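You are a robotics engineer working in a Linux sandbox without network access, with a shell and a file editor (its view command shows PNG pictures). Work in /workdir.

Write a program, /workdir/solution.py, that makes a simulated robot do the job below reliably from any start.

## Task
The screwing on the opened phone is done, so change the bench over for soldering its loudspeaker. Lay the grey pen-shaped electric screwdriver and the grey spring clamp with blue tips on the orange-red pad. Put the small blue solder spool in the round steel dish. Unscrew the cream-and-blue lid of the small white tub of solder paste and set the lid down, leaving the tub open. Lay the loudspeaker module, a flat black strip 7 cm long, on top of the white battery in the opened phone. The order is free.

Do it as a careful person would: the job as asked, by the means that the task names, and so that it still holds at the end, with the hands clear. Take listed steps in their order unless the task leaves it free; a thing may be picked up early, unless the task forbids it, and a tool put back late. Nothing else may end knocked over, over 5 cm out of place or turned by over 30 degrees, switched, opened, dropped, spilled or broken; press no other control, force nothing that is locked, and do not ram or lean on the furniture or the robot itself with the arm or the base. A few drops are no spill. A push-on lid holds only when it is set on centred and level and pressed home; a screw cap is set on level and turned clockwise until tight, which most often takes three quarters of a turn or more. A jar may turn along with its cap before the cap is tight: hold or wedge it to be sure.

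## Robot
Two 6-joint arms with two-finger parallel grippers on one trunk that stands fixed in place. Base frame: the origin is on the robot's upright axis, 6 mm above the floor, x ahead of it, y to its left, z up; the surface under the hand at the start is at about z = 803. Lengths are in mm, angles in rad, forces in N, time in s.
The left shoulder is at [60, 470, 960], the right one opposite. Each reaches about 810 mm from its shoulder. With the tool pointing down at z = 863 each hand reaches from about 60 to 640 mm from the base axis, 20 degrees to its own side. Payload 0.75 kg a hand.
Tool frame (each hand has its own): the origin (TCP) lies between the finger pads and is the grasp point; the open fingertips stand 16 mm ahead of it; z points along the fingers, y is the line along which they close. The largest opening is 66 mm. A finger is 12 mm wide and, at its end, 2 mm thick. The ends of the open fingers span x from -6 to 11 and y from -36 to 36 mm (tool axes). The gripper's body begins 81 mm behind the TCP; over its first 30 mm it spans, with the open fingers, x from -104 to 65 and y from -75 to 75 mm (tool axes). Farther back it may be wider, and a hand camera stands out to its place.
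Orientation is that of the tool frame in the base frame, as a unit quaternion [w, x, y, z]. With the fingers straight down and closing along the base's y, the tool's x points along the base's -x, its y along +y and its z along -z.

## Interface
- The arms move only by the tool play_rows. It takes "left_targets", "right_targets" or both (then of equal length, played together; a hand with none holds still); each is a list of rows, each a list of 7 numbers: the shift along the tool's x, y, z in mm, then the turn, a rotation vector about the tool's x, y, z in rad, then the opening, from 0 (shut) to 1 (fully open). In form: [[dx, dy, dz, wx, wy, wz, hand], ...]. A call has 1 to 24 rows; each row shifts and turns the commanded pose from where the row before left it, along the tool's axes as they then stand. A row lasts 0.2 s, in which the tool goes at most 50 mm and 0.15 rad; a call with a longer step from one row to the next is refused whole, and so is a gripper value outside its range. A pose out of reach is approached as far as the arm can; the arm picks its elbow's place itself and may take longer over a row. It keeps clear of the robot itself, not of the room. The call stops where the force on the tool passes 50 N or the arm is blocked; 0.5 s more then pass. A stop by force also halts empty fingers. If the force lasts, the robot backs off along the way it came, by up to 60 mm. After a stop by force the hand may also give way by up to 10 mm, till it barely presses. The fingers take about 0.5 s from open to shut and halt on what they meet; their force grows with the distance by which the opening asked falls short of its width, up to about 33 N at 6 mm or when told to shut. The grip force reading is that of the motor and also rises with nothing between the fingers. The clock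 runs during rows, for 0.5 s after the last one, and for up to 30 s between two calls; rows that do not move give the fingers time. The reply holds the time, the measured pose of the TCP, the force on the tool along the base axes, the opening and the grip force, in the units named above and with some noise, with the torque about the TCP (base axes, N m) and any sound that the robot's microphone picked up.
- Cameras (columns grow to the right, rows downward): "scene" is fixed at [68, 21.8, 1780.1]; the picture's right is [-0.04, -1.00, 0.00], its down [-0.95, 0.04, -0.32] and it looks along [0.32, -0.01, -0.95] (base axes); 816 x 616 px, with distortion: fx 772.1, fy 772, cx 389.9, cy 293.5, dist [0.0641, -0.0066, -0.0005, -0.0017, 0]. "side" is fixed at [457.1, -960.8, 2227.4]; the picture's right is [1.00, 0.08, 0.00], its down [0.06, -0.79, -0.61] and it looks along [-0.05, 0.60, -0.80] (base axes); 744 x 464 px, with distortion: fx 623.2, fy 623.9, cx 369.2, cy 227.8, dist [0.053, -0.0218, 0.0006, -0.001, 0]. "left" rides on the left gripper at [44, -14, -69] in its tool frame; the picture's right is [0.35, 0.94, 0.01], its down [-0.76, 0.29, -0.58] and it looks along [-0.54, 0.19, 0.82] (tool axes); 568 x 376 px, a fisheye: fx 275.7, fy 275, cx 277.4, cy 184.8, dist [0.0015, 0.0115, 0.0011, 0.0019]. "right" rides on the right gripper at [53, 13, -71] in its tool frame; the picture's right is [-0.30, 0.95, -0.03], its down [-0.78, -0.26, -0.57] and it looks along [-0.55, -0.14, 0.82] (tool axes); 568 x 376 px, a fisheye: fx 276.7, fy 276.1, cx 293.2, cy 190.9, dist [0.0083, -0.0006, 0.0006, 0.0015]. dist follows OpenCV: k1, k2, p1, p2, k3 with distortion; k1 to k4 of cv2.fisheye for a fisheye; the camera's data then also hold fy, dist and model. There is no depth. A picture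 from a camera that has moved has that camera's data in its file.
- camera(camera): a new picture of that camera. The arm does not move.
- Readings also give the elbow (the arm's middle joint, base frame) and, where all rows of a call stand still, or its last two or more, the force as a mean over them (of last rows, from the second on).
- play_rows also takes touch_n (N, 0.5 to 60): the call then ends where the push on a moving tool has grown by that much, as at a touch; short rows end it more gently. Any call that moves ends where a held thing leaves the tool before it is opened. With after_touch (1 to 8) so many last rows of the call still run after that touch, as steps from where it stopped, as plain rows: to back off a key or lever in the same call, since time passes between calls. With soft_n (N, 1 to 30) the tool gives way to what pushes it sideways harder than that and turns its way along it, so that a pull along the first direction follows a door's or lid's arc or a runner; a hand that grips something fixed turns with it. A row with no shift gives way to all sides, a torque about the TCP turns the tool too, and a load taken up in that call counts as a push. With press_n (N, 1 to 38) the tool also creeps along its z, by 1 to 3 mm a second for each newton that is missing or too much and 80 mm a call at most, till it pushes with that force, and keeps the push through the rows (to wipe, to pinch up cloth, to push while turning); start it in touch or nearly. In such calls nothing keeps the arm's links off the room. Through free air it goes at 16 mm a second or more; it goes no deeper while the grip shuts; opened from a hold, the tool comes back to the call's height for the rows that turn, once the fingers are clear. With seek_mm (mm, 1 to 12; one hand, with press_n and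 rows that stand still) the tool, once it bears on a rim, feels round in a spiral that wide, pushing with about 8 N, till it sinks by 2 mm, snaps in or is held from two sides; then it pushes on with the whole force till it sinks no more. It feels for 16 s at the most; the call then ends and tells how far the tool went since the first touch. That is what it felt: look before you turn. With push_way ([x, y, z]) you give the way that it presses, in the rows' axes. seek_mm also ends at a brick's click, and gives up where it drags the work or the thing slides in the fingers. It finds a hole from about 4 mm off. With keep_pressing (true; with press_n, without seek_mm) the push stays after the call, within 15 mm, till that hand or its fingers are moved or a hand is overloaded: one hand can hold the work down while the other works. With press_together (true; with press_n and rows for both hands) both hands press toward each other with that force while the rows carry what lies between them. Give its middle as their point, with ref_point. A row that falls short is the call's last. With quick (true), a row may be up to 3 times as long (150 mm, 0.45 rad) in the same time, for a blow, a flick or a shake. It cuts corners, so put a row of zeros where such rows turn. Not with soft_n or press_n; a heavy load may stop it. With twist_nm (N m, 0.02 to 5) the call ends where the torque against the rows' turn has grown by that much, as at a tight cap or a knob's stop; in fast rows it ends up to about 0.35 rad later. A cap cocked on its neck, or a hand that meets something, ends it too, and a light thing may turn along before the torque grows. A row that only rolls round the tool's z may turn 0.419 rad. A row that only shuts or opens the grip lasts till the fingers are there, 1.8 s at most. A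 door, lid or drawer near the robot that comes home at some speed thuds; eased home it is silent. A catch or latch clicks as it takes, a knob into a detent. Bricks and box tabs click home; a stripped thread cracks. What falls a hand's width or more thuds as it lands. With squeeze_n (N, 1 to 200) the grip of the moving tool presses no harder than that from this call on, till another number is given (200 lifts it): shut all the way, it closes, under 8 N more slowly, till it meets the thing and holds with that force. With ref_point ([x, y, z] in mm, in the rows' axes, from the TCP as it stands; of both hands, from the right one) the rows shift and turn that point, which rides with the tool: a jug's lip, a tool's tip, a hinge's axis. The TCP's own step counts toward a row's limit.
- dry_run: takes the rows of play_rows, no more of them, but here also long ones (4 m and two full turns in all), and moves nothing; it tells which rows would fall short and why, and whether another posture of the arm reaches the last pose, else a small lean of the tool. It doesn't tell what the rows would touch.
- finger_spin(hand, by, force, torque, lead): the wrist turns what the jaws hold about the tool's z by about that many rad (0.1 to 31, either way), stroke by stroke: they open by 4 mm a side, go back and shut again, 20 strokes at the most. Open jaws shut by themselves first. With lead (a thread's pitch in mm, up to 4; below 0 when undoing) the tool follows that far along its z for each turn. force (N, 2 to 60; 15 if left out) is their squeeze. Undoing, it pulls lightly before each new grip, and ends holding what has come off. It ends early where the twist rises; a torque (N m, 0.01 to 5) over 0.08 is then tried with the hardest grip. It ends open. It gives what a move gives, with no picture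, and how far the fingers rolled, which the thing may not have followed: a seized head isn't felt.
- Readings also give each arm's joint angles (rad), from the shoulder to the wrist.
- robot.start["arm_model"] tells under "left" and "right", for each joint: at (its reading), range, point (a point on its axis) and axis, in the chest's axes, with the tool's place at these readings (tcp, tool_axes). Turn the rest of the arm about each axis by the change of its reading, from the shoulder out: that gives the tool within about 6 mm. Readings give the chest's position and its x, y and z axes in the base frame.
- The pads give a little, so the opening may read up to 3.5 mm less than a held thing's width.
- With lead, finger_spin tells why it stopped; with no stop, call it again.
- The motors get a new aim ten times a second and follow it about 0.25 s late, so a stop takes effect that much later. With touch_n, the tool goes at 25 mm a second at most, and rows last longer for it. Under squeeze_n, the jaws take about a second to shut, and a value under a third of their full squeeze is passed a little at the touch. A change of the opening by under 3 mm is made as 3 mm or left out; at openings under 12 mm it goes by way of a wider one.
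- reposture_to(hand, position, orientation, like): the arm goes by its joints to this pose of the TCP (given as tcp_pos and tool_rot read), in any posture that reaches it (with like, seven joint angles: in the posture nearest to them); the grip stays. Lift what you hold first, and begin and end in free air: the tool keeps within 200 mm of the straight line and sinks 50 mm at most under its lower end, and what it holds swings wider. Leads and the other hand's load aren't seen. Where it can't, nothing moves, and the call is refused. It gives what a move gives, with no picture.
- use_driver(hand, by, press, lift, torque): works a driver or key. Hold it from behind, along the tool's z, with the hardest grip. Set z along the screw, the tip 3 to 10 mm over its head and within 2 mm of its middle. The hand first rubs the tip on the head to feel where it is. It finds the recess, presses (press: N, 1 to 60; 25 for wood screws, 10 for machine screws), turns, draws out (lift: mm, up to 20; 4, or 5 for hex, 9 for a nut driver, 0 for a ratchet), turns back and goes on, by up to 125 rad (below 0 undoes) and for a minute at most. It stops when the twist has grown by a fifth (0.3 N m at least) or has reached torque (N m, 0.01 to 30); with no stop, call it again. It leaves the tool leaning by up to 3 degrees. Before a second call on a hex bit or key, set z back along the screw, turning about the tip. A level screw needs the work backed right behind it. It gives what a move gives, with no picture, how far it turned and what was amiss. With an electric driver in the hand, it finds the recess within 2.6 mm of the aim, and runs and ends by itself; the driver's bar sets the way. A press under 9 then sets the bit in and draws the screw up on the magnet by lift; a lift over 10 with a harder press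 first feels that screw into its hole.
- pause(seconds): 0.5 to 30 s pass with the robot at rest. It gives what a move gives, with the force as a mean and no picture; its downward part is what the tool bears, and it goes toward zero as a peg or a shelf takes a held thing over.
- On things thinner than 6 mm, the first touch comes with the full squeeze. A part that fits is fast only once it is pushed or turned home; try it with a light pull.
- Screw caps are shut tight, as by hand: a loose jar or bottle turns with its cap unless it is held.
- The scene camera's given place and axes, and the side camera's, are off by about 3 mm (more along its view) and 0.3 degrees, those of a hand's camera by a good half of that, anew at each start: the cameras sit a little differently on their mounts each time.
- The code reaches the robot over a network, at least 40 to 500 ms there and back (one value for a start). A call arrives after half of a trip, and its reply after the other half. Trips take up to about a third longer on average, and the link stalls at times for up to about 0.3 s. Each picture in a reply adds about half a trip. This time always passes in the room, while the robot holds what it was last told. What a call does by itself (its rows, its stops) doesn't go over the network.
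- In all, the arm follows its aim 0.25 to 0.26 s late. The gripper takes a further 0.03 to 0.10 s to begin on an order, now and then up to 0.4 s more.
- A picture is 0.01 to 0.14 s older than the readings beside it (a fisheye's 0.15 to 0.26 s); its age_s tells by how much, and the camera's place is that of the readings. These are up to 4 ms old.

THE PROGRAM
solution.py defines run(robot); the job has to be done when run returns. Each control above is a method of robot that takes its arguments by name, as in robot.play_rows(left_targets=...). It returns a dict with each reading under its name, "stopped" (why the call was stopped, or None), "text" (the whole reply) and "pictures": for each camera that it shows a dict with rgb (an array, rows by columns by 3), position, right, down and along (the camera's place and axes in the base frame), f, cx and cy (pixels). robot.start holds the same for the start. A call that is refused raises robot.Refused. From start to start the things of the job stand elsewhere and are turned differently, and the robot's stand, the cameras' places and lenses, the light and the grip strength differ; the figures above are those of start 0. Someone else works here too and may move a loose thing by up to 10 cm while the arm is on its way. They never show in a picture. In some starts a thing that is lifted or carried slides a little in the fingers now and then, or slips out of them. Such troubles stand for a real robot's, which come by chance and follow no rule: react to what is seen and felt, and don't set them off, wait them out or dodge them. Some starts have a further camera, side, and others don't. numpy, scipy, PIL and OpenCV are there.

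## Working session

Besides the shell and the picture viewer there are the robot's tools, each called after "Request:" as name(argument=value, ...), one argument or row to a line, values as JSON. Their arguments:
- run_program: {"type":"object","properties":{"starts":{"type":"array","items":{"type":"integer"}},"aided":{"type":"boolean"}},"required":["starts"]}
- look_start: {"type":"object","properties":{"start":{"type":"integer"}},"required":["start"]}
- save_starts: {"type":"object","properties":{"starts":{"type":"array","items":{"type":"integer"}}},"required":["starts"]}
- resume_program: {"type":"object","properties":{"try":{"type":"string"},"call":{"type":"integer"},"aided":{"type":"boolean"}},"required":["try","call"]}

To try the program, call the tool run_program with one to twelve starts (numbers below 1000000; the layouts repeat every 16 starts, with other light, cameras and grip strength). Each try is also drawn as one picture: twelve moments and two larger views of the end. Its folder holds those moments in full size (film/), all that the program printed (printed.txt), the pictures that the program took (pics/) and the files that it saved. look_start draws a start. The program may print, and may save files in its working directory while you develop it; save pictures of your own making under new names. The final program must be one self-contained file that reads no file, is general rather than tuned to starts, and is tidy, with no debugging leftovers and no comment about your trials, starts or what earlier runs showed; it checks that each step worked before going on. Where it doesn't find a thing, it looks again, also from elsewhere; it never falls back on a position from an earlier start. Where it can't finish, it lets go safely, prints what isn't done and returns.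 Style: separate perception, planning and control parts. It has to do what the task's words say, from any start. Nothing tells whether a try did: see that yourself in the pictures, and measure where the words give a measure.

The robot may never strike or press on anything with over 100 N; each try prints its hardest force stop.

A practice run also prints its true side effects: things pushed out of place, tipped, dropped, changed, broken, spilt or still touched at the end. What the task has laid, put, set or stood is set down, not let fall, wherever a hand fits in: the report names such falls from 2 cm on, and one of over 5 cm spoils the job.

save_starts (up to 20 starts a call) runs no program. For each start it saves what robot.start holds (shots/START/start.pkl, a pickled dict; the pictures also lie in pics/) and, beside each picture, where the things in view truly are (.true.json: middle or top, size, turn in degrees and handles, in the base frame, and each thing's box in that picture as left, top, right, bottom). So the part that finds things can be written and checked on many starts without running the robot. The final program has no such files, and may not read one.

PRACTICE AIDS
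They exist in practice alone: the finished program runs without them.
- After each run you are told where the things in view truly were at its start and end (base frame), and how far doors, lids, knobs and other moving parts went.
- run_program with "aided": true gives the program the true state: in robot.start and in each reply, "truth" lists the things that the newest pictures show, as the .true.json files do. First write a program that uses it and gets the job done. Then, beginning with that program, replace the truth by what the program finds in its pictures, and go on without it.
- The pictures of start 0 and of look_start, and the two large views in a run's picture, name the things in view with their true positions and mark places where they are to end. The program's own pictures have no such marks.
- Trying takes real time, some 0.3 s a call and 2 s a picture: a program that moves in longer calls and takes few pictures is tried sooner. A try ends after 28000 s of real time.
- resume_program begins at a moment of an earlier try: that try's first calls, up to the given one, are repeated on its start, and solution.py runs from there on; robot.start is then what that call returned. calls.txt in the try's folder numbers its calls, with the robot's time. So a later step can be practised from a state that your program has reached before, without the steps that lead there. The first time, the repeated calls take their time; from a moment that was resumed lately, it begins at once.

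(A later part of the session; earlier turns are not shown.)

```bash
cd /workdir && cat src/d_things.py src/dd_bench.py
```

```text
# =============================================================================
# Perception: the things of the job, found by their outlines and colours
# =============================================================================

# Ranges of lightness, redness and blueness, as View.shades gives them.
COLOURS = {"black": ((0, 3.9), (-0.5, 0.3), (-0.3, 1.2)),
           "charcoal": ((0, 4.9), (-0.14, 0.06), (-0.12, 0.2)),
           "slate": ((3.7, 5), (-0.12, 0.01), (-0.07, 0.12)),
           "grey": ((4.5, 6), (-0.12, 0.06), (-0.12, 0.14)),
           "white": ((4.9, 6), (-0.1, 0.1), (-0.15, 0.12)),
           "cream": ((4.9, 6), (-0.05, 0.15), (-0.35, 0)),
           "yellow": ((4.9, 6), (-0.05, 0.2), (-1.2, -0.15)),
           "orange": ((4.4, 6), (0.42, 1.2), (-1, -0.06)),
           "green": ((4.2, 6), (-2, -0.35), (-0.9, -0.15)),
           "cyan": ((4.2, 6), (-2, -0.15), (-0.02, 0.6)),
           "blue": ((4.1, 6), (-1, 0.1), (0.3, 2)),
           "wood": ((3.7, 5.3), (0.03, 0.6), (-0.3, 0.25))}
EVEN_COLOURS = ("slate",)  # of matt faces, which are equally light all over
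SHADE_WEIGHTS = np.array([1, 2.5, 1.5], np.float32)
FOUND = 0.5  # the least score of a thing that is really there
SURE = 0.56  # a score that needs no second look


def likeness(shades, colour):
    """From 1 for shades within a colour's ranges down to 0 for those well outside."""
    if colour.startswith("not "):
        return 1 - likeness(shades, colour[4:])
    low, high = np.transpose(COLOURS[colour]).astype(np.float32)
    outside = np.maximum(np.maximum(low - shades, shades - high), 0)
    return np.maximum(1 - outside @ np.array([2, 10, 8], np.float32), 0)


def disc(radius, height, x=0, y=0, slope=0.0, arc=(0, 2 * np.pi)):
    angles = np.linspace(*arc, 33)
    return np.c_[x + radius * np.cos(angles) * np.cos(slope), y + radius * np.sin(angles),
                 height + radius * np.cos(angles) * np.sin(slope)]


def polygon(height, *corners):
    return np.c_[corners, np.full(len(corners), float(height))]


def mirrored(height, *corners):
    return polygon(height, *corners, *((x, -y) for x, y in corners[::-1]))


def lid_faces(height):
    return [("cream", disc(19.2, height)), ("yellow", disc(15.5, height)),
            ("cyan", disc(15.5, height, arc=(0.43, np.pi - 0.43)))]


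class Kind:
    """How a thing of usual size looks from above, as coloured faces that are painted in turn."""

    def __init__(self, name, faces, headings=range(0, 360, 4), size_spread=0.02, beside=None):
        self.name, self.faces, self.headings, self.size_spread = name, faces, headings, size_spread
        corners = np.vstack([outline for _, outline in faces])
        self.low, self.high = corners.min(0) * [1, 1, 0], corners.max(0)
        self.radius = norm(corners[:, :2]).max()
        self.is_round = np.isclose(self.radius, self.high[X])
        edges = []
        for _, outline in faces:
            ring = np.vstack([outline, outline[:1]])
            lengths = np.r_[0, np.cumsum(norm(np.diff(ring, axis=0)))]
            at = np.arange(0.6, lengths[-1], self.radius / 24)
            edges.append([np.transpose([np.interp(at + on, lengths, values) for values in ring.T]) for on in (0, 0.01)])
        self.edges, ahead = np.concatenate(edges, 1)
        self.tangents = (ahead - self.edges) / 0.01
        self.level = np.median(self.edges[:, Z])
        spots = {colour: [] for colour in [*dict(faces), beside] if colour}
        for spot in np.random.default_rng(0).uniform(self.low - 8, self.high + 8, (1500, 3)):
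            depths = np.array([cv2.pointPolygonTest(outline[:, :2].astype(np.float32), spot[:2], True) for _, outline in faces])
            if depths.max() > 0 and np.abs(depths).min() > 0.8:
                colour, outline = faces[np.flatnonzero(depths > 0)[-1]]
                spots.get(colour, []).append([*spot[:2], outline[:, Z].mean()])
            elif beside and -8 < depths.max() < -4:
                spots[beside].append([*spot[:2], 0])
        self.spots = {colour: np.array(points) for colour, points in spots.items()}


PAD = Kind("pad", [("cyan", polygon(10, (-142, 208), (95, 235), (100, 150), (-96, 152), (-88, -152), (-109, -153))),
                   ("orange", polygon(16, (-91, 146), (94, 143), (93, -140), (-81, -152)))], range(-40, 41, 2))
MICROSCOPE = Kind("microscope", [(colour, disc(radius, 478, 0, y, 0.55))
                                 for colour, radius in (("charcoal", 17.5), (None, 11.7)) for y in (-33.3, 33.3)], range(-40, 41, 4))
DRIVER = Kind("screwdriver", [("grey", mirrored(9.5, (-72, 5), (-68, 7.5), (-58, 9.3), (58.5, 9.3))),
                              ("charcoal", mirrored(9.5, (58.5, 8.7), (75.5, 8.7))),
                              ("charcoal", mirrored(18, (-11.5, 1.5), (-8.5, 4), (18, 4), (21, 1.5)))], range(0, 360, 3))
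CLAMP = Kind("clamp", [("grey", polygon(11, (-45.5, 14.3 * side), (20, 6.7 * side), (20, 4 * side), (-45.5, 11.6 * side)))
                       for side in (1, -1)]
             + [("grey", disc(6.3, 12)), ("blue", mirrored(11, (20.5, 9.2), (35.5, 7.8)))], size_spread=0.08)
SPEAKER = Kind("loudspeaker", [("slate", polygon(3.5, (-36, 6), (4.5, 9.5), (15, 7.3), (35.5, 6.8), (35.5, -2.5),
                                                    (22, -9.3), (-34, -3.3)))], beside="not slate")
PHONE = Kind("phone", [(None, mirrored(11, (-71, 32), (-64, 40), (93, 40), (100, 32))),
                       ("white", polygon(10, (-42, 35), (42, 35), (42, 24), (24, 22), (22, 9.5), (1, 9.5), (1, -22),
                                         (42, -23), (42, -35), (-42, -35))),
                       ("charcoal", polygon(10, (42, 24), (24, 22), (22, 9.5), (1, 9.5), (1, -22), (42, -23))),
                       ("green", polygon(10, (-5, 35), (20, 35), (20, 18), (14, 11), (1, 11), (-5, 18)))])
SPOOL = Kind("spool", [("blue", disc(16.7, 28)), ("black", disc(7.2, 28))], [0], size_spread=0.06)
DISH = Kind("dish", [("grey", disc(47.5, 20)), ("grey", disc(36, 2))], [0], size_spread=0.06)
OPEN_TUB = Kind("open tub", [("white", disc(17.5, 18)), (None, disc(15, 18))], [0])
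TUB_FOOT = Kind("underside of the tub", [("not white", disc(16.7, 0))])
TUB = Kind("tub", lid_faces(21.5), range(0, 360, 15))
LID = Kind("lid", lid_faces(7.5), range(0, 360, 15))


@dataclass
class Thing:
    """A thing of some kind as it lies: its foot's place, its heading and its size against the usual."""
    kind: Kind
    place: np.ndarray
    yaw: float
    scale: float
    score: float = 0.0

    @property
    def pose(self):
        return shift(self.place) @ spin(Z, self.yaw)

    def at(self, points):
        """Points of the kind's model, in the base frame."""
        return apply(self.pose, np.asarray(points) * self.scale)

    def own(self, points):
        """Points of the base frame, in the kind's model."""
        return apply(np.linalg.inv(self.pose), points) / self.scale

    def is_over(self, points, border=0.0):
        """Which points lie within the thing's rectangle and a border round it."""
        own = self.own(points)[..., :2]
        return np.all((own > self.kind.low[:2] - border) & (own < self.kind.high[:2] + border), -1)

    def covers(self, point, face=0):
        hull = cv2.convexHull(self.kind.faces[face][1][:, :2].astype(np.float32))
        return cv2.pointPolygonTest(hull, self.own(point)[:2], False) > 0


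def outline_steps(view, thing, span):
    """The change of shade across and along a thing's edges, over twice a span in mm, and which are seen."""
    along = max(span, view.pixel_size(thing.place)) / thing.scale * thing.kind.tangents
    across = np.cross(along, UP)
    pixels = view.project(thing.at(thing.kind.edges + np.array([across, -across, along, -along])))
    shades = sample(view.shades, pixels) * SHADE_WEIGHTS
    return norm(shades[0] - shades[1]), norm(shades[2] - shades[3]), sample(view.valid, pixels).all(0)


def seen_share(view, thing):
    return well_seen(view, thing.at(thing.kind.edges)).mean()


def score_in(view, thing):
    """From 0 to 1, how well a view bears out a thing's edges and colours."""
    across, along, seen = outline_steps(view, thing, 1.0)
    edges = np.sum(seen * (across**2 - along**2) / (across**2 + along**2 + 0.12**2)) / max(seen.sum(), 0.8 * len(seen))
    colours = []
    for colour, spots in thing.kind.spots.items():
        pixels = view.project(thing.at(spots))
        seen = sample(view.valid, pixels) > 0
        shades = sample(view.shades, pixels)[seen]
        alike = likeness(shades, colour)
        if colour in EVEN_COLOURS and seen.any():
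            alike *= np.abs(shades[:, 0] - np.median(shades[:, 0])) < 0.17
        colours.append((alike.sum() + 0.5) / (seen.sum() + 1))
    return max(edges, 0) * np.sqrt(np.mean(colours) * np.min(colours))


def fit_thing(views, thing, scale, spans=(2.0, 0.7), height_spread=0.5):
    """Shift, turn, raise and size a thing until its edges lie on those in the views."""
    units = np.array([1, 1, height_spread, 1 / thing.kind.radius, 1 / thing.kind.radius])
    weights = [outline_steps(view, thing, 4.0)[2] / view.pixel_size(thing.place)**2 for view in views]

    def moved(step):
        step = step * units
        return replace(thing, place=thing.place + step[:3], yaw=thing.yaw + step[3], scale=thing.scale + step[4])

    def cost(step, span):
        trial = moved(step)
        strength = np.log1p(np.array([outline_steps(view, trial, span)[0] for view in views]) / 0.15)
        unusual = step[Z]**2 + ((trial.scale / scale - 1) / thing.kind.size_spread)**2
        return 0.004 * unusual - np.sum(strength * weights) / (np.sum(weights) + 1e-6)

    step = np.zeros(5)
    for span in spans:
        step = minimize(cost, step, (span,), "Nelder-Mead", options={
            "initial_simplex": step + span * np.eye(6, 5), "xatol": 0.05, "fatol": 1e-3, "maxfev": 200}).x
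    best = moved(step)
    return replace(best, score=score_in(views[0], best))


def tub_offset(view, frame, scale):
    """How far a held tub is from a frame at its foot, across the line of sight of a view from below."""
    view = replace(view, pose=np.linalg.inv(frame) @ view.pose)
    offsets = np.array([(0, y, z) for y, z in itertools.product(np.arange(-8, 8.1, 0.5), repeat=2)])
    scores = np.array([score_in(view, Thing(TUB_FOOT, offset, 0, scale)) for offset in offsets])
    return frame[:3, :3] @ offsets[scores.argmax()] * (scores.max() > 0.4)


def evidence(view, grid, colours):
    """Maps over a level grid: two of the edges' direction, and one of the likeness to each colour."""
    pixels = view.project(grid)
    shades = sample(blurred(view.shades, view.blur_for(grid)), pixels)
    by_x, by_y = np.gradient(shades * SHADE_WEIGHTS, axis=(0, 1))
    xx, yy, xy = (by_x * by_x).sum(-1), (by_y * by_y).sum(-1), (by_x * by_y).sum(-1)
    strength = xx + yy + 0.07**2
    seen = cv2.erode(well_seen(view, grid).astype(np.uint8), None)
    return [seen * (xx - yy) / strength, seen * 2 * xy / strength,
            *(np.where(seen, likeness(shades, colour), np.float32(0.6)) for colour in colours)]


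def candidates(view, kind, scale, ground, area, count=4):
    """The likeliest few places and headings of a kind within an area, from one view."""
    cell = max(np.sqrt(kind.radius) / 4.5, 0.8 * view.pixel_size(np.r_[place_of(view.pose)[:2], ground + kind.level]))
    sizes = scale * (1 + kind.size_spread * np.array([-1, 0, 1] if kind.size_spread > 0.03 else [0]))
    half = int(sizes.max() * (kind.radius + 8) / cell) + 1
    grid = level_grid(np.array(area[0]) - half * cell, np.array(area[1]) + half * cell, ground + scale * kind.level, cell)
    maps = evidence(view, grid, kind.spots)

    def gathered(image, points, weights):
        kernel = np.zeros((2 * half + 1,) * 2, np.float32)
        np.add.at(kernel, tuple(np.round(points[:, :2] / cell + half).astype(int).T), weights / len(points))
        return cv2.matchTemplate(image, kernel, cv2.TM_CCORR)

    found = []
    for size, yaw in itertools.product(sizes, np.radians(kind.headings)):
        trial = Thing(kind, np.zeros(3), yaw, size)
        edges, twice = trial.at(kind.edges), 2 * (np.arctan2(kind.tangents[:, Y], kind.tangents[:, X]) + yaw)
        scores = gathered(maps[0], edges, -np.cos(twice)) + gathered(maps[1], edges, -np.sin(twice))
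        colours = [gathered(image, trial.at(spots), 1) for image, spots in zip(maps[2:], kind.spots.values())]
        scores *= np.mean(colours, 0) + np.min(colours, 0)
        for _ in range(2):
            i, j = np.unravel_index(scores.argmax(), scores.shape)
            found.append(replace(trial, place=np.r_[grid[i + half, j + half, :2], ground], score=scores[i, j] / 2))
            scores[max(i - half, 0):i + half, max(j - half, 0):j + half] = 0
    best = []
    for thing in sorted(found, key=lambda each: -each.score):
        if thing.score > 0.15 and all(norm(thing.place - other.place) > 12 or np.cos(thing.yaw - other.yaw) < 0.8 for other in best):
            best.append(thing)
    return best[:count]
# =============================================================================
# Perception: the bench as a whole
# =============================================================================

# The microscope as rounded boxes (low corner, high corner, radius), from the bench under its lens.
MICROSCOPE_PARTS = (((0, 0, 228), (0, 0, 370), 37),  # body
                    ((-14, -14, 208), (14, 14, 230), 14),  # lens ring
                    ((-45, -9, 148), (-45, -9, 190), 4),  # needle of the hanging probe
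                    ((-45, -9, 185), (-45, -9, 320), 8),  # its handle
                    ((-48, -60, 280), (250, -9, 335), 0),  # its holder and lead
                    ((-20, -54, 368), (42, 54, 425), 0),  # head
                    ((-55, -52, 410), (0, 52, 480), 0),  # eyepiece tubes
                    ((-82, -52, 445), (-30, 52, 495), 0),  # eyepieces
                    ((30, -30, 285), (280, 55, 385), 0))  # focus drive and boom
LENS_AHEAD = np.array([65.0, 0, 0])  # of the eyepieces
USUAL_HEIGHT = 807.0  # of a bench whose things have their usual size


def around(place, reach):
    return place[:2] - reach, place[:2] + reach


class Bench:
    """Where things are on the bench, as far as the views show it."""

    def __init__(self, calibration, scene, hand_views):
        self.calibration, self.things, self.last_places = calibration, {}, {}
        for view in (scene, *hand_views):
            calibration.enter(view)
        calibration.height = rough_height(scene, hand_views)
        self.find_fixtures([scene])
        for view in hand_views:
            calibration.tie(view)

    @property
    def height(self):
        return self.calibration.height

    @property
    def scale(self):
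        return self.height / USUAL_HEIGHT

    @property
    def views(self):
        """The views of the bench, newest first."""
        return [view for view in self.calibration.views[::-1]
                if view.camera not in HANDS or view in self.calibration.landmarks]

    def find_fixtures(self, views):
        for kind in (MICROSCOPE, PAD):
            if not self.locate(kind, views, least=0.3):
                raise Trouble(f"the {kind.name} was not found")
            for view in views:
                self.hide_microscope(view)
        self.things[MICROSCOPE].yaw = self.things[PAD].yaw

    def hide_microscope(self, view):
        for low, high, radius in MICROSCOPE_PARTS:
            corners = list(itertools.product(*zip(LENS_AHEAD + low - 0.8 * radius, LENS_AHEAD + high + 0.8 * radius)))
            view.hide(apply(np.linalg.inv(view.pose), self.things[MICROSCOPE].at(corners)))

    def add(self, view):
        self.calibration.enter(view)
        if view.camera in HANDS:
            self.calibration.tie(view)
        else:
            self.find_fixtures([view])
        return view

    def ground(self, kind, place):
        """The height of what a thing of this kind would rest on at a place."""
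        supports = () if kind in (PAD, MICROSCOPE) else ((PAD, 1, 16), (PAD, 0, 10), (PHONE, 0, 10), (DISH, 1, 2))
        tops = [top for support, face, top in supports
                if support is not kind and support in self.things and self.things[support].covers(place, face)]
        return self.height + self.scale * max(tops, default=0)

    def sightings(self, view, kind, level, area):
        """What may be a thing of this kind in one view, fitted to it."""
        grid = level_grid(area[0] - kind.radius, area[1] + kind.radius, level + self.scale * kind.level, 8.0)
        seen = np.clip(grid[well_seen(view, grid)][:, :2], *area)
        for thing in candidates(view, kind, self.scale, level, (seen.min(0), seen.max(0) + 4)) if len(seen) else ():
            yield fit_thing([view], seated(view, thing, self.ground(kind, thing.place)), self.scale)

    def borne_out(self, thing, views):
        """A thing fitted to the views that show it best, with their mean score."""
        showing = [view for view in views if seen_share(view, thing) > 0.7][:6]
        scores = np.array([fit_thing([view], thing, self.scale, (1.2,)).score for view in showing])
        best = np.argsort(-scores)[:3]
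        good = [showing[index] for index in best if scores[index] > FOUND]
        fitted = fit_thing(good, thing, self.scale) if good else thing
        return replace(fitted, score=scores[best].mean() if showing else thing.score)

    def locate(self, kind, views, area=BENCH_AREA, least=FOUND):
        """Look for a thing in some views and note where it is. Gives None if they do not show it."""
        best = None
        expected = self.ground(kind, np.r_[np.mean(area, 0), 0]) if area is not BENCH_AREA else self.height
        for level, view in itertools.product((expected, 2 * self.height + 14 - expected), views):
            for thing in self.sightings(view, kind, level, area):
                if thing.score > 0.8 * least and not self.is_taken(thing):
                    thing = self.borne_out(thing, views)
                    if thing.score > (best.score if best else least):
                        best = thing
            if best and best.score > least + 0.12:
                break
        if best:
            self.note(best)
        return best

    def note(self, thing):
        self.things[thing.kind], self.last_places[thing.kind] = thing, thing.place

    def is_taken(self, thing):
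        """Whether what looks like the loudspeaker is a part of the screwdriver."""
        return thing.kind is SPEAKER and DRIVER in self.things and self.things[DRIVER].covers(thing.place)

    def room(self, colour, level, area, leaving):
        """A function that tells how far points lie inside what is bare and of one colour, once a thing has left."""
        grid = level_grid(*area, level, 1.5)
        bare, known = np.ones(grid.shape[:2], bool), np.zeros((2,) + grid.shape[:2], bool)
        for view in self.views:
            judged = known[int(view.camera in HANDS)]  # each cell by its newest fixed view and its newest moving one
            shades = blurred(sample(blurred(view.shades, view.blur_for(grid)), view.project(grid)), 0.7)
            steps = norm(np.concatenate(np.gradient(shades * SHADE_WEIGHTS, axis=(0, 1)), -1))
            new = ndimage.binary_erosion(well_seen(view, grid), iterations=2, border_value=1) & ~judged
            bare &= ~new | (likeness(shades, colour) > 0.3) & (steps < 0.14)
            judged |= new
        bare &= known.any(0)
        if abs(leaving.place[Z] - level) < 3:
            bare |= leaving.is_over(grid, 10)
        for kind, thing in self.things.items():
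            if kind not in (PAD, MICROSCOPE, leaving.kind):
                bare &= ~thing.is_over(grid)
        depth = 1.5 * ndimage.distance_transform_edt(np.pad(bare[1:-1, 1:-1], 1)).astype(np.float32)
        return lambda points: sample(depth, (points - grid[0, 0])[..., 1::-1] / 1.5)


def seated(view, thing, ground):
    """A thing moved along a view's line of sight until it rests at a height."""
    ray = thing.at(thing.kind.level * UP) - place_of(view.pose)
    return replace(thing, place=thing.place + ray * (ground - thing.place[Z]) / ray[Z])
```

```bash
cd /workdir && cat src/e_space.py; cat exp_head.py; cat solution.py | tail -40; cat lg.py sp.sh mk.sh; cat dev_a.py dev_trace.py dev_rec.py
```

```text
# =============================================================================
# Planning: room for the arms, and paths through it
# =============================================================================

MARGIN = 12.0  # kept from obstacles wherever there is room


def ball_grid(xs, ys, zs, radius):
    return [(x, y, z, radius) for x, y, z in itertools.product(xs, ys, zs)]


# The arm as balls (x, y, z, radius), in the frames that arm_frames gives.
FOREARM_BALLS = np.array(ball_grid((-20, -55, -90), (-20, 20), (0,), 34)
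                         + ball_grid((-130, -170, -210, -250, -300), (0,), (0,), 36))
WRIST_BALLS = np.array(ball_grid((0, 25, 50), (0,), (0,), 28) + ball_grid((45,), (0,), (20,), 25))
GRIPPER_BALLS = np.array(ball_grid((-2, 24), np.linspace(-50, 50, 7), (-84,), 16)
                         + ball_grid((-20, 0), (0,), (-114,), 22)
                         + ball_grid((-42, -54, -66), (0,), (-128,), 11)
                         + ball_grid((-75,), (-11, 11), (-121,), 17)
                         + ball_grid((-97,), (-11, 11), (-111,), 17))
# One finger, with y counted outward from its pad.
FINGER_BALLS = np.array(ball_grid((-1, 6), (1,), (13,), 3) + ball_grid((-2, 7), (3,), (0,), 6)
                        + ball_grid((-4, 9), (7,), (-22,), 10) + ball_grid((-8, 12), (14,), (-52,), 17)
                        + ball_grid((10,), (28,), (-76,), 14))
HAND_CAMERA_RADIUS = 17.0


@dataclass
class Block:
    """An obstacle: a box or an upright cylinder about a pose, grown by a radius."""
    pose: np.ndarray
    half: np.ndarray
    radius: float = 0.0
    is_round: bool = False

    @classmethod
    def between(cls, frame, low, high, radius=0.0, is_round=False):
        low, high = np.array(low, float), np.array(high, float)
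        return cls(frame @ shift((low + high) / 2), (high - low) / 2, radius, is_round)

    def distance(self, points):
        local = np.abs((points - place_of(self.pose)) @ self.pose[:3, :3])
        if self.is_round:
            local[..., X], local[..., Y] = norm(local[..., :2]), 0
        beyond = local - self.half
        return norm(np.maximum(beyond, 0)) + np.minimum(beyond.max(-1), 0) - self.radius


TRUNK = Block.between(np.eye(4), (-190, -600, 783), (190, 600, 833))


@dataclass
class Body:
    """The shape of one arm, with its fingers at some opening and whatever they hold."""
    hand: str
    camera: np.ndarray
    opening: float = FULL_OPENING
    load: np.ndarray = None

    def tool_balls(self):
        finger = FINGER_BALLS + [0, self.opening / 2, 0, 0]
        parts = [GRIPPER_BALLS, [[*self.camera, HAND_CAMERA_RADIUS]], finger, finger * [1, -1, 1, 1]]
        return np.vstack(parts + ([] if self.load is None else [self.load]))

    def balls(self, joints):
        """The balls' centres in the base frame, and their radii."""
        groups = (FOREARM_BALLS, WRIST_BALLS, self.tool_balls())
        centres = [group[:, :3] @ np.swapaxes(frame[..., :3, :3], -1, -2) + frame[..., None, :3, 3]
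                   for group, frame in zip(groups, arm_frames(self.hand, joints))]
        return np.concatenate(centres, -2), np.vstack(groups)[:, 3]


@dataclass
class Space:
    """What one arm has to keep clear of: blocks, and the other arm's balls."""
    body: Body
    blocks: list
    other: tuple = None

    def gaps(self, joints):
        """The distance to each obstacle; far below zero outside the joints' ranges."""
        centres, radii = self.body.balls(joints)
        gaps = [(block.distance(centres) - radii).min(-1) for block in self.blocks]
        if self.other is not None:
            others, other_radii = self.other
            squares = (centres**2).sum(-1)[..., None] + (others**2).sum(-1) - 2 * centres @ others.T
            gaps.append((np.sqrt(np.abs(squares)) - other_radii - radii[:, None]).min((-1, -2)))
        return np.where(within_range(joints)[..., None], np.stack(gaps, -1), -1000.0)

    def gaps_at(self, poses):
        return self.gaps(joints_for(self.body.hand, poses))

    def clearance_at(self, poses):
        return self.gaps_at(poses).min(-1)

    def is_free(self, start, end, margin):
        """Whether the straight way keeps the margin from each obstacle, or at least what its ends keep."""
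        joints = straight_way(self.body.hand, start, end, 6.0, 0.06)
        if np.abs(np.diff(joints, axis=0)).max() > 0.3:
            return False
        gaps = self.gaps(joints)
        return bool(np.all(gaps >= np.minimum(gaps[[0, -1]].min(0), margin) - 1))


def straight_way(hand, start, end, stride, turn):
    """Joint angles along a straight line of the TCP. The tool turns the way its joints allow."""
    ends = joints_for(hand, np.array([start, end]))
    rough = tool_pose(hand, np.linspace(*ends, 13))
    fastest_turn = 12 * norm(step_between(rough[:-1], rough[1:])[:, 3:]).max()
    count = 2 + int(max(norm(place_of(end) - place_of(start)) / stride, fastest_turn / turn))
    poses = tool_pose(hand, np.linspace(*ends, count))
    poses[:, :3, 3] = np.linspace(place_of(start), place_of(end), count)
    return joints_for(hand, poses)


def scattered_poses(space, start, goal, margin, spread):
    """Free poses round the way between two."""
    hand, random = space.body.hand, np.random.default_rng(0)
    ends = joints_for(hand, np.array([start, goal]))
    shares = np.clip(random.uniform(-0.3, 1.3, (900, 3)), 0, 1)
    poses = tool_pose(hand, ends[0] + shares[:, :1] * (ends[1] - ends[0])
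                      + spread * random.normal(0, [0, 0, 0, 0.08, 0.08, 0.25], (900, 6)))
    poses[:, :3, 3] = (place_of(start) + shares[:, [1, 1, 2]] * (place_of(goal) - place_of(start))
                       + spread * random.normal([-20, 15 * SIDE[hand], 8], [35, 45, 14], (900, 3)))
    return poses[np.all(space.gaps_at(poses) >= np.minimum(space.gaps(ends).max(0), margin + 2), -1)][:90]


def find_route(space, start, goal):
    """Poses, the goal last, with free straight ways between them: a lazily checked road map."""
    for margin, spread in ((MARGIN, 0.4), (MARGIN, 1.0), (0.6 * MARGIN, 0.4), (MARGIN, 2.0), (0.6 * MARGIN, 1.5)):
        if space.is_free(start, goal, margin):
            return [goal]
        nodes = np.concatenate([[start, goal], scattered_poses(space, start, goal, margin, spread)])
        joints, places = joints_for(space.body.hand, nodes), place_of(nodes) * [1, 1, 2]
        costs = norm(places[:, None] - places) + 40 * norm(joints[:, None] - joints) + 25
        checked = set()
        while len(checked) < 300:
            before = dijkstra(costs, indices=0, return_predecessors=True)[1]
            if before[1] < 0:
                break
            route = [1]
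            while route[0] != 0:
                route.insert(0, before[route[0]])
            for a, b in zip(route, route[1:]):
                if (a, b) not in checked:
                    checked.add((a, b))
                    if not space.is_free(nodes[a], nodes[b], margin):
                        costs[a, b] = costs[b, a] = np.inf
                        break
            else:
                return list(nodes[route[1:]])
    raise NoWay(f"no free way for the {space.body.hand} arm")
import numpy as np
from scipy.spatial.transform import Rotation as Ro
def run(robot):
    h='left';r=robot.start;q=r[h+'_tool_rot'];R=Ro.from_quat([*q[1:],q[0]]).as_matrix();w=r[h+'_gripper_width']
    def play(dz,w,n=1,**k):
        d=list(R.T@[0,0,dz/n]);r=robot.play_rows(**{h+'_targets':[d+[0,0,0,w/66]]*n+[[0]*6+[w/66]]*3},**k)
        T=r['truth'];T=T['things'] if isinstance(T,dict) else T
        print(dz,w,k,r[h+'_tcp_pos'][2],r[h+'_force'][2],r[h+'_gripper_width'],r[h+'_grip_force'],[(t['centre'],t['yaw']) for t in T if 'louds' in t['name']],r['stopped'])
    print(r[h+'_tcp_pos'],w)
import numpy as np
from scipy.spatial.transform import Rotation as Ro
def run(robot):
    h='left';r=robot.start;q=r[h+'_tool_rot'];R=Ro.from_quat([*q[1:],q[0]]).as_matrix();w=r[h+'_gripper_width']
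    def play(dz,w,n=1,**k):
        d=list(R.T@[0,0,dz/n]);r=robot.play_rows(**{h+'_targets':[d+[0,0,0,w/66]]*n+[[0]*6+[w/66]]*3},**k)
        T=r['truth'];T=T['things'] if isinstance(T,dict) else T
        print(dz,w,k,r[h+'_tcp_pos'][2],r[h+'_force'][2],r[h+'_gripper_width'],r[h+'_grip_force'],[(t['centre'],t['yaw']) for t in T if 'louds' in t['name']],r['stopped'])
    print(r[h+'_tcp_pos'],w)
    play(3,w,1)
    for w in (22,18.5,15,11.8,8.6): play(0,w,squeeze_n=4)
    for f in (4,7): play(0,0,squeeze_n=f)
    play(25,0,5)
    for f in (7,12,20,200): play(0,0,squeeze_n=f)
import pickle,sys,numpy as np,cam,cv2
def log(r): return pickle.load(open(f'/workdir/runs/{r}/log.pkl','rb'))
def moves(L):
    last={}
    for i,(n,k,r) in enumerate(L):
        T=r.get('truth') or [];T=T['things'] if isinstance(T,dict) else T
        names=[t['name'] for t in T]
        for t in T:
            if names.count(t['name'])>1 or t['name'] in('phone screw','sim tray'): continue
            p=np.r_[t.get('centre',t.get('top')),t.get('yaw',0)]
            if t['name'] in last and np.abs(p-last[t['name']]).max()>1.5: print(i,n,t['name'],last[t['name']],'->',p)
            if t['name'] not in last or np.abs(p-last[t['name']]).max()>1.5: last[t['name']]=p
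def pics(L,idx,n=2,name='p.jpg'):
    ims=[]
    for i in idx:
        im=np.ascontiguousarray(list(L[i][2]['pictures'].values())[0]['rgb']);im=cv2.resize(im,(568,376));cv2.putText(im,str(i),(5,20),0,.7,(255,255,0),2);ims.append(im)
    cam.save(name,cam.grid(ims,n))
if __name__=='__main__':
    L=log(sys.argv[1])
    if len(sys.argv)>2: pics(L,[int(a) for a in sys.argv[2:]],3 if len(sys.argv)>6 else 2)
    else: moves(L)
# sp.sh RUN PATTERN N : N trace lines from first match, without go lines
grep -v "  go \|locate microscope\|locate pad\| add " runs/$1/trace.txt | grep -m1 -B${4:-1} -A$3 "$2" | cut -c1-135 | sed 's/np.float64//;s/array//'
cd /workdir && python3 build.py dev_rec.py dev_trace.py dev_a.py
FOL=[];_f=Arm.follow
def follow(s,way):
    a=dict(h=s.hand,i=len(REC.log),q0=s.read_joints(),way=s.calibration.read_joints(s.hand,way),w=s.order);_f(s,way);FOL.append(dict(a,q1=s.read_joints()))
Arm.follow=follow
_lh=TubOpener.lid_height
def lh(s): P(' rel',tips_of(np.linalg.inv(s.held.frame)@s.left.pose),s.left.width,s.right.width);return _lh(s)
TubOpener.lid_height=lh
_ho=TubOpener.hand_over
def ho(s):
    H=s.handover;P('HO',place_of(H.frame),np.degrees([yaw_of(H.frame),np.arccos(H.frame[2,2]),*H.stroke]));_ho(s);P('holder',tips_of(np.linalg.inv(s.held.frame)@s.right.pose))
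TubOpener.hand_over=ho
_to=tub_offset
def tub_offset(v,F,s): o=_to(v,F,s);P('offset',o@F[:3,:3]);return o
_go=Arm.go
def go(s,route,stride):
    _go(s,route,stride);P('  go',s.hand[0],tips_of(s.pose)-tips_of(route[-1]))
Arm.go=go
_si=Station.__init__;ST=[]
def si(s,r): ST.append(s);_si(s,r)
Station.__init__=si
_ti=Trouble.__init__
def ti(s,*a): P('TROUBLE',*a);_ti(s,*a)
Trouble.__init__=ti
_run=run
def run(robot):
    global REC
    REC=robot=Rec(robot)
    try: _run(robot)
    finally:
        robot.dump();pickle.dump(FOL,open('follow.pkl','wb'));dump_bench(ST[0])
def traced(cls,*names):
    for n in names:
        def wrap(f,n=n):
            def g(self,*a,**k):
                t=time.process_time();r=f(self,*a,**k);TRACE(self,n,a,k,r,time.process_time()-t);return r
            return g
        setattr(cls,n,wrap(getattr(cls,n)))
OUT=open('trace.txt','w')
def P(*a): print(len(REC.log)-1,*a,file=OUT,flush=True)
def TRACE(self,n,a,k,r,t):
    if n=='move': m=step_between(a[0][-1],self.pose);P(' move',self.hand[0],len(a[0]),tips_of(self.pose),'miss',tips_of(self.pose)-tips_of(a[0][-1]),round(np.degrees(norm(m[3:])),1),'F',self.read('force'),'w',self.width)
    elif n=='grip': P(' grip',a,self.width,self.read('grip_force'),tips_of(self.pose))
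    elif n=='locate': P(' locate',a[0].name,[v.camera[0] for v in a[1]][:3],r and (r.place,round(np.degrees(r.yaw)),round(float(r.scale),3),round(float(r.score),2)),f'{t:.1f}s')
    elif n=='add': P(' add',r.camera,self.calibration.agreeing[-1:],'h',round(self.height,1),self.calibration.errors[r]*[1,1,1,1e3,1e3,1e3],f'{t:.1f}s')
    elif n=='approach': L=np.linalg.inv(r.thing.pose)@r.grasp;P('approach',a[0].name,r.hand,'cost',round(r.cost),tips_of(L),'yaw',round(np.degrees(yaw_of(L))),'pitch',round(np.degrees(np.arccos(-L[2,2]))),'goal',r.thing_at(r.release).place)
    else: P(n,*(getattr(x,'name','') for x in a))
traced(Arm,'move','grip');traced(Bench,'locate','add');traced(Station,'approach','take','set_down','transfer','search','survey')
def dump_bench(S):
    C=S.bench.calibration
    pickle.dump(dict(views=[dict(camera=v.camera,rgb=v.rgb,lens=v.lens,given=v.given,pose=v.pose,valid=v.valid,joints=v.joints,opening=v.opening) for v in C.views],tied=[v in C.landmarks for v in C.views],height=C.height,mounts=C.mounts,errors={k:e for k,e in C.errors.items() if isinstance(k,str)},things={k.name:(t.place,t.yaw,t.scale) for k,t in S.bench.things.items()}),open('bench.pkl','wb'))
import pickle, time, traceback
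np.set_printoptions(suppress=True, linewidth=200, precision=1)
class Rec:
    def __init__(s, robot):
        s.robot=robot; s.start=robot.start; s.Refused=robot.Refused; s.log=[('start',{},robot.start)]
    def __getattr__(s, name):
        def f(**k):
            r=getattr(s.robot,name)(**k); s.log.append((name,k,r)); return r
        return f
    def dump(s): pickle.dump(s.log,open('log.pkl','wb'))
def things_of(r):
    T=r['truth']; T=T['things'] if isinstance(T,dict) else T
    return {t['name']:t for t in T}
```

```bash
cd /workdir && cat src/a_geometry.py src/b_views.py; ls runs | tail -20
```

```text
"""Change a phone-repair bench over from screwing to soldering.

The parts, in order: geometry, perception, planning, control and the job.
Lengths are in mm and angles in rad. Poses are 4 x 4 matrices in the base frame.
"""
import itertools
from contextlib import suppress
from dataclasses import dataclass, replace
from functools import cached_property

import cv2
import numpy as np
from scipy import ndimage, sparse
from scipy.optimize import least_squares, minimize
from scipy.sparse.csgraph import dijkstra
from scipy.spatial.transform import Rotation

HANDS = ("left", "right")
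SIDE = {"left": 1, "right": -1}


class Trouble(Exception):
    """A step did not work, or cannot be done as things stand."""


class NoWay(Trouble):
    """An arm has no free way to a pose."""


# =============================================================================
# Geometry: poses and the arms' kinematics
# =============================================================================

X, Y, Z = 0, 1, 2
UP = np.array([0.0, 0.0, 1.0])
UPPER_ARM = np.array([59.55, 0.0, 300.0])
FOREARM = 300.0
WRIST_TO_TCP = 199.7
FULL_OPENING = 66.0
FINGERTIP = np.array([2.5, 0.0, 16.0])  # midway between the fingers' ends, in tool axes
FINGER_HALF_WIDTH = 6.0
# Inside the joints' ranges, and away from a straight elbow and a straight wrist.
JOINT_LOW = np.array([-2.9, -1.7, 0.40, -2.85, 0.28, -2.88])
JOINT_HIGH = np.array([2.9, 1.16, 3.0, 2.85, 2.1, 2.88])


def spin(axis, angle):
    """Poses that turn about a coordinate axis."""
    angle = np.asarray(angle, float)
    pose = np.zeros(angle.shape + (4, 4))
    i, j = (axis + 1) % 3, (axis + 2) % 3
    pose[..., axis, axis] = pose[..., 3, 3] = 1
    pose[..., i, i] = pose[..., j, j] = np.cos(angle)
    pose[..., j, i], pose[..., i, j] = np.sin(angle), -np.sin(angle)
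    return pose


def shift(offset):
    """Poses that only shift."""
    offset = np.asarray(offset, float)
    pose = np.tile(np.eye(4), offset.shape[:-1] + (1, 1))
    pose[..., :3, 3] = offset
    return pose


def from_step(step):
    """Poses from six numbers: a shift and a rotation vector."""
    step = np.asarray(step, float)
    pose = shift(step[..., :3])
    pose[..., :3, :3] = Rotation.from_rotvec(step[..., 3:]).as_matrix()
    return pose


def step_between(first, second):
    """The shift and rotation vector, in the first pose's axes, that lead to the second."""
    pose = np.linalg.inv(first) @ second
    return np.concatenate([place_of(pose), Rotation.from_matrix(pose[..., :3, :3]).as_rotvec()], -1)


def place_of(pose):
    return pose[..., :3, 3]


def yaw_of(pose):
    return np.arctan2(pose[..., 1, 0], pose[..., 0, 0])


def apply(pose, points):
    """Points given in one pose's axes, in the frame of that pose."""
    return np.asarray(points, float) @ pose[:3, :3].T + place_of(pose)


def norm(vectors):
    return np.linalg.norm(vectors, axis=-1)


def hand_pose(tips, yaw, pitch=0.0, lean=0.0):
    """The tool pose that has the fingertips at a point.

    The hand's camera looks toward yaw. Pitch tips the fingers that way and lean to the side.
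    """
    return shift(tips) @ spin(Z, yaw) @ spin(X, lean) @ spin(Y, np.pi - pitch) @ shift(-FINGERTIP)


def tips_of(pose):
    return place_of(pose @ shift(FINGERTIP))


def shoulder_of(hand):
    return np.array([60.0, 470.0 * SIDE[hand], 960.0])


def arm_frames(hand, joints):
    """The forearm's and the wrist link's frames (at the wrist, x outward) and the tool pose."""
    waist, shoulder, elbow, twist, bend, roll = np.moveaxis(np.asarray(joints, float), -1, 0)
    way = -SIDE[hand]
    forearm = (shift(shoulder_of(hand)) @ spin(Z, way * waist) @ spin(Y, shoulder) @ shift(UPPER_ARM)
               @ spin(Y, elbow - np.pi / 2) @ shift([FOREARM, 0, 0]) @ spin(X, way * twist))
    wrist = forearm @ spin(Y, bend)
    return forearm, wrist, wrist @ spin(X, way * roll) @ (shift([WRIST_TO_TCP, 0, 0]) @ spin(Y, np.pi / 2))


def tool_pose(hand, joints):
    return arm_frames(hand, joints)[2]


def joints_for(hand, pose):
    """Joint angles for tool poses. A pose out of reach gives a straight elbow."""
    way = -SIDE[hand]
    wrist = place_of(pose) - WRIST_TO_TCP * pose[..., :3, Z] - shoulder_of(hand)
    heading = np.arctan2(wrist[..., Y], wrist[..., X])
    rise = np.arctan2(wrist[..., Z], norm(wrist[..., :2]))
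    span, upper = norm(wrist), norm(UPPER_ARM)
    upper_rise = rise + np.arccos(np.clip((upper**2 + span**2 - FOREARM**2) / (2 * upper * span), -1, 1))
    fore_rise = rise - np.arccos(np.clip((FOREARM**2 + span**2 - upper**2) / (2 * FOREARM * span), -1, 1))
    shoulder = np.arctan2(UPPER_ARM[Z], UPPER_ARM[X]) - upper_rise
    rest = spin(Y, fore_rise) @ spin(Z, -heading) @ pose @ spin(Y, -np.pi / 2)
    return np.stack([way * heading, shoulder, np.pi / 2 - fore_rise - shoulder,
                     way * np.arctan2(rest[..., 1, 0], -rest[..., 2, 0]),
                     np.arccos(np.clip(rest[..., 0, 0], -1, 1)),
                     way * np.arctan2(rest[..., 0, 1], rest[..., 0, 2])], -1)


def within_range(joints):
    return np.all((joints > JOINT_LOW) & (joints < JOINT_HIGH), -1)
# =============================================================================
# Perception: pictures and their geometry
# =============================================================================

# Corners of one finger in tool axes, with y counted outward from its pad.
FINGER_CORNERS = np.array([(7.8, 0.5, 16), (-2.1, 0.5, 16), (7.8, 2.3, 16), (-2.1, 2.3, 16),
                           (20.5, 7.1, -45), (-24.7, 7.1, -45), (20.5, 27.8, -45), (-24.7, 27.8, -45),
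                           (20.5, 7.1, -70), (-24.7, 7.1, -70)])
# Stretches of its outline as the hand's camera sees it: two corners, and shares of the way between them.
FINGER_OUTLINE = ((6, 2, 0.45, 0.95), (0, 1, 0.25, 0.75), (1, 5, 0.05, 0.55))
FISHEYE_FIELD = 1.02


def finger_corners(opening):
    return [(FINGER_CORNERS + [0, opening / 2, 0]) * [1, side, 1] for side in (1, -1)]


@dataclass(eq=False)
class View:
    """One picture. The camera's pose has x to the picture's right, y down and z along the view."""
    camera: str
    rgb: np.ndarray
    lens: dict
    given: np.ndarray  # the camera's pose as it was reported
    pose: np.ndarray  # and as it is best known
    valid: np.ndarray  # 1 where the picture shows the bench and nothing in front of it
    joints: np.ndarray = None  # as read, if the camera rides on a hand
    opening: float = 0.0

    @classmethod
    def of(cls, camera, picture, joints=None, opening=0.0):
        pose = shift(picture["position"])
        left, _, right = np.linalg.svd(np.transpose([picture[axis] for axis in ("right", "down", "along")]))
        pose[:3, :3] = left @ right
        lens = {"fisheye": picture.get("model") == "fisheye",
                "focal": np.array([picture["f"], picture.get("fy", picture["f"])]),
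                "centre": np.array([picture["cx"], picture["cy"]]),
                "dist": np.r_[picture.get("dist", []), np.zeros(5)][:5]}
        rgb = np.ascontiguousarray(picture["rgb"], np.uint8)
        off_axis = norm((np.indices(rgb.shape[1::-1]).T - lens["centre"]) / lens["focal"])
        valid = np.ascontiguousarray(off_axis < (FISHEYE_FIELD if lens["fisheye"] else np.inf), np.uint8)
        return cls(camera, rgb, lens, pose, pose, valid, joints, opening)

    def pixels_of(self, local):
        """Pixels of points given in the camera's axes."""
        k1, k2, k3, k4, k5 = self.lens["dist"]
        if self.lens["fisheye"]:
            across = np.hypot(local[..., X], local[..., Y]) + 1e-9
            angle = np.arctan2(across, local[..., Z])
            square = np.minimum(angle**2, 1.5)
            bent = angle * (1 + square * (k1 + square * (k2 + square * (k3 + square * k4))))
            plane = local[..., :2] * (bent / across)[..., None]
        else:
            x, y = np.moveaxis(local[..., :2] / np.maximum(local[..., Z:], 1), -1, 0)
            square = np.minimum(x * x + y * y, 2)
            gain = 1 + square * (k1 + square * (k2 + square * k5))
            plane = np.stack([x * gain + 2 * k3 * x * y + k4 * (square + 2 * x * x),
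                              y * gain + 2 * k4 * x * y + k3 * (square + 2 * y * y)], -1)
        return plane * self.lens["focal"] + self.lens["centre"]

    def project(self, points):
        return self.pixels_of((points - place_of(self.pose)) @ self.pose[:3, :3])

    def pixel_size(self, point):
        return norm(point - place_of(self.pose)) / self.lens["focal"][0]

    def hide(self, corners):
        """Mask what a convex body covers, given by its corners in the camera's axes."""
        edges = np.linspace(corners[:, None], corners[None], 7).reshape(-1, 3)
        hull = cv2.convexHull(np.clip(self.pixels_of(edges), -3000, 3000).astype(np.int32))
        cv2.fillConvexPoly(self.valid, hull, 0)
        cv2.polylines(self.valid, [hull], True, 0, 12 if self.lens["fisheye"] else 3)

    def hide_balls(self, centres, radii):
        for pixel, radius in zip(self.project(centres), radii / self.pixel_size(centres)):
            cv2.circle(self.valid, np.clip(pixel, -3000, 3000).astype(int), int(radius) + 2, 0, -1)

    def blur_for(self, grid):
        """The blur, in pixels, that keeps a level grid's samples from missing anything."""
        return 0.4 * norm(grid[0, 1] - grid[0, 0]) / self.pixel_size(grid[::8, ::8]).min()

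    @cached_property
    def shades(self):
        """Lightness, redness and blueness as logarithms, without the camera's colour cast."""
        red, green, blue = np.moveaxis(np.log(blurred(self.rgb, 0.6) + 8), -1, 0)
        shades = np.stack([(red + green + blue) / 3, red - green, blue - green], -1)
        pale = shades[(shades[..., 0] > 4.9) & (self.rgb.max(-1) < 252) & (norm(shades[..., 1:]) < 0.25)]
        if len(pale) > 200:
            shades[..., 1:] -= np.median(pale[pale[:, 0] >= np.median(pale[:, 0]), 1:], 0)
        return shades


def blurred(image, width):
    return cv2.GaussianBlur(image.astype(np.float32), (0, 0), width)


def sample(image, pixels):
    """An image's values at an array of pixels; zero outside it."""
    if not pixels.size:
        return np.zeros(pixels.shape[:-1] + image.shape[2:], image.dtype)
    grid = pixels.astype(np.float32).reshape(-1, pixels.shape[-2], 2)
    return cv2.remap(image, grid, None, cv2.INTER_LINEAR).reshape(pixels.shape[:-1] + image.shape[2:])


def level_grid(low, high, height, cell):
    """Points of a level rectangle, indexed by x and then y."""
    xs, ys = np.meshgrid(np.arange(low[X], high[X], cell), np.arange(low[Y], high[Y], cell), indexing="ij")
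    return np.stack([xs, ys, np.full_like(xs, height)], -1)
006_start1
006_start10
006_start3
006_start4
006_start7
006_start9
007_start0
008_start0
009_start0
010_start1
010_start7
011_start1
011_start7
012_start1
012_start15
012_start2
012_start7
013_start1
014_start1
015_start1
```

```bash
cd /workdir && export OMP_NUM_THREADS=1 OPENBLAS_NUM_THREADS=1 && sh mk.sh && cat t30.py t31.py cam.py t28.py && python3 lg.py 012_start1 | tail -12 && grep -n "approach loud" -A14 runs/012_start1/trace.txt | grep -v "  go" | cut -c1-160 | head -50
```

```text
from t16 import *
ims=[]
for s in S:
    B=load(s);t=B.things[KINDS[sys.argv[1]]];g=level_grid((-60,-105),(60,105),5,.55)[...,[1,0,2]]*[1,-1,1];g=t.at(g)
    v=max(B.views,key=lambda v:well_seen(v,g).mean()**3/v.pixel_size(t.place));im=sample(v.rgb,v.project(g)).copy();cv2.putText(im,str(s),(5,20),0,.7,(255,255,0),2);ims.append(im)
cam.save('p.jpg',cam.grid(ims,4))
from t16 import *
for s in map(int,sys.argv[1:]):
    B=load(s);t=B.things[SPEAKER];g=GRIPS[SPEAKER];B.things[TUB].place+=[0,16,0]
    body=Body('left',apply(B.calibration.mounts['left'],[0,0,0])-9*UP,t.scale*17+13);sp=Space(body,obstacles(B,[SPEAKER]))
    names='T'+'blnhHxxxx'+''.join(k.name[0].upper() if k is not TUB else 'U' for k in B.things if k not in(PAD,MICROSCOPE,SPEAKER))
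    print(s,round(t.scale,2),B.things[MICROSCOPE].own(t.place),'pitches',list(range(-24,41,8)))
    for yaw in (-3,9,-15,177,189,165):
      o=f'{yaw:4}'
      for spot in (0,-14,-27):
        for p in np.radians(range(-24,41,8)):
            G=t.pose@hand_pose([t.scale*spot,0,t.scale*g.height+4.8*abs(np.sin(p))],np.radians(yaw),p);c=np.minimum(sp.gaps_at(G),sp.gaps_at(backed_off(G,t.scale*18)));o+=f'{max(c.min(),-9):3.0f}{names[c.argmin()] if c.min()>-999 else "J"}'
        o+=' |'
      print(o)
import numpy as np, cv2, pickle, json
class Cam:
    def __init__(s,p):
        s.rgb=p.get('rgb'); s.pos=np.array(p['position'],float)
        R=np.array([p['right'],p['down'],p['along']],float)
        u,_,vt=np.linalg.svd(R); s.R=u@vt
        s.fx=p['f'];s.fy=p.get('fy',p['f']);s.cx=p['cx'];s.cy=p['cy'];s.d=np.array(p.get('dist',[0]*5),float);s.fish=p.get('model')=='fisheye'
    def project(s,P):
        Q=(np.asarray(P,float)-s.pos)@s.R.T
        x,y,z=Q[...,0],Q[...,1],Q[...,2]
        d=s.d
        if s.fish:
            r=np.hypot(x,y)+1e-9; t=np.arctan2(r,z); t2=t*t
            k=t*(1+t2*(d[0]+t2*(d[1]+t2*(d[2]+t2*d[3]))))/r
            a,b=x*k,y*k
        else:
            x=x/z;y=y/z;r2=x*x+y*y;k=1+r2*(d[0]+r2*(d[1]+r2*d[4]))
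            a=x*k+2*d[2]*x*y+d[3]*(r2+2*x*x); b=y*k+d[2]*(r2+2*y*y)+2*d[3]*x*y
        return np.stack([s.fx*a+s.cx,s.fy*b+s.cy],-1)
    def ortho(s,z,x0,x1,y0,y1,res=1.0):
        xs=np.arange(x1,x0,-res);ys=np.arange(y1,y0,-res)
        X,Y=np.meshgrid(xs,ys,indexing='ij')
        uv=s.project(np.stack([X,Y,np.full_like(X,z,dtype=float)],-1)).astype(np.float32)
        return cv2.remap(s.rgb,uv[...,0],uv[...,1],cv2.INTER_CUBIC)
def load(s): return pickle.load(open(f'/workdir/shots/{s}/start.pkl','rb'))
def truth(s):
    T={}
    import glob
    for k in [s]+[j for j in range(s%16,200,16) if j!=s]:
      for f in glob.glob(f'/workdir/shots/{k}/pics/*.true.json'):
        for t in json.load(open(f))['things']: T.setdefault(t['name'],t)
    return T
def save(n,im): cv2.imwrite('/workdir/v/'+n,im[...,::-1] if im.ndim==3 else im)
def grid(ims,n):
    ims=list(ims)
    while len(ims)%n: ims.append(np.zeros_like(ims[0]))
    return np.vstack([np.hstack(ims[i:i+n]) for i in range(0,len(ims),n)])
def bench(s):
    T=truth(s)
    sc=(T['red test probe']['centre'][2]-T['solder paste tub']['foot_top_z'][0])/224.
    a=np.array(T['heat pad']['centre'][:2]);b=np.array(T['red test probe']['centre'][:2])
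    yaw=np.radians(T['heat pad']['yaw']+90)
    R=np.array([[np.cos(yaw),-np.sin(yaw),0],[np.sin(yaw),np.cos(yaw),0],[0,0,1]])
    return np.array([a[0],a[1],T['solder paste tub']['foot_top_z'][0]]),R,sc
from scipy.spatial.transform import Rotation as Rot
def q2R(q): return Rot.from_quat([q[1],q[2],q[3],q[0]]).as_matrix()
from sol import *
import pickle,cam,sys,re
from lg import log
np.set_printoptions(suppress=True,linewidth=200,precision=1)
def views(r):
    B=pickle.load(open(f'runs/{r}/bench.pkl','rb'));return B,[View(**v) for v in B['views']]
if __name__=='__main__':
  ims=[]
  for r in ('011_start1','011_start7'):
    B,V=views(r);v=[v for v,t in zip(V,B['tied']) if v.camera=='right' and not t][0]
    ims.append(cv2.resize(v.rgb[60:330,150:450],None,fx=2.5,fy=2.5,interpolation=cv2.INTER_CUBIC))
  cam.save('p.jpg',cam.grid(ims,2))
131 play_rows tub lid [323. 208. 825. 120.] -> [325. 208. 824. 147.]
132 play_rows solder paste tub [318. 203. 815. -36.] -> [318. 203. 813. -36.]
132 play_rows tub lid [325. 208. 824. 147.] -> [324. 209. 825. -88.]
133 play_rows tub lid [324. 209. 825. -88.] -> [326. 213. 831. -93.]
134 play_rows tub lid [326. 213. 831. -93.] -> [330. 216. 832. -94.]
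135 play_rows tub lid [330. 216. 832. -94.] -> [ 353.  258.  802. -176.]
136 play_rows tub lid [ 353.  258.  802. -176.] -> [ 354.  260.  781. -176.]
137 play_rows tub lid [ 354.  260.  781. -176.] -> [ 354.  260.  776. -176.]
152 play_rows solder paste tub [318. 203. 813. -36.] -> [305. 173. 803. -96.]
153 play_rows solder paste tub [305. 173. 803. -96.] -> [304. 172. 783. -96.]
165 play_rows loudspeaker module [315. 100. 776.  -3.] -> [315.  98. 776.  -1.]
166 play_rows loudspeaker module [315.  98. 776.  -1.] -> [351. 104. 776.  16.]
199:161 approach loudspeaker left cost 55 [-15.7  -0.   -1.6] yaw -3 pitch 16 goal [286.8  10.  787.5]
201-163  move l 1 [297.3 101.1 800.1] miss [ 0.4 -0.1 -0.9] 0.7 F [ 2.3 -3.8  6.4] w 26.0
203-164  move l 1 [303.6 101.4 776.7] miss [-0.3  0.9  0.2] 0.5 F [-9.  13.7 11.3] w 25.5
204-166 TROUBLE the left hand missed the loudspeaker
206-168  move l 1 [293.1  97.6 824.6] miss [ 1.6 -2.3 -0.6] 0.6 F [ 5.1 -8.4 -8.2] w 9.9
208-171  move l 1 [286.1 102.4 823. ] miss [-1.6  0.6 -2.2] 0.7 F [ -1.7   1.5 -10.4] w 66.0
209-173  add left [625.] h 777.3 [ 0.  -0.2 -0.3 -1.5 -0.3  0.8] 2.2s
210-173  locate loudspeaker ['l'] None 0.4s
211-173  locate loudspeaker ['l'] None 0.6s
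213-175  move l 1 [301.1 479.5 999.1] miss [ 1.1 -0.5 -0.9] 0.7 F [ 0.5 -0.7 -8.6] w 66.0
```

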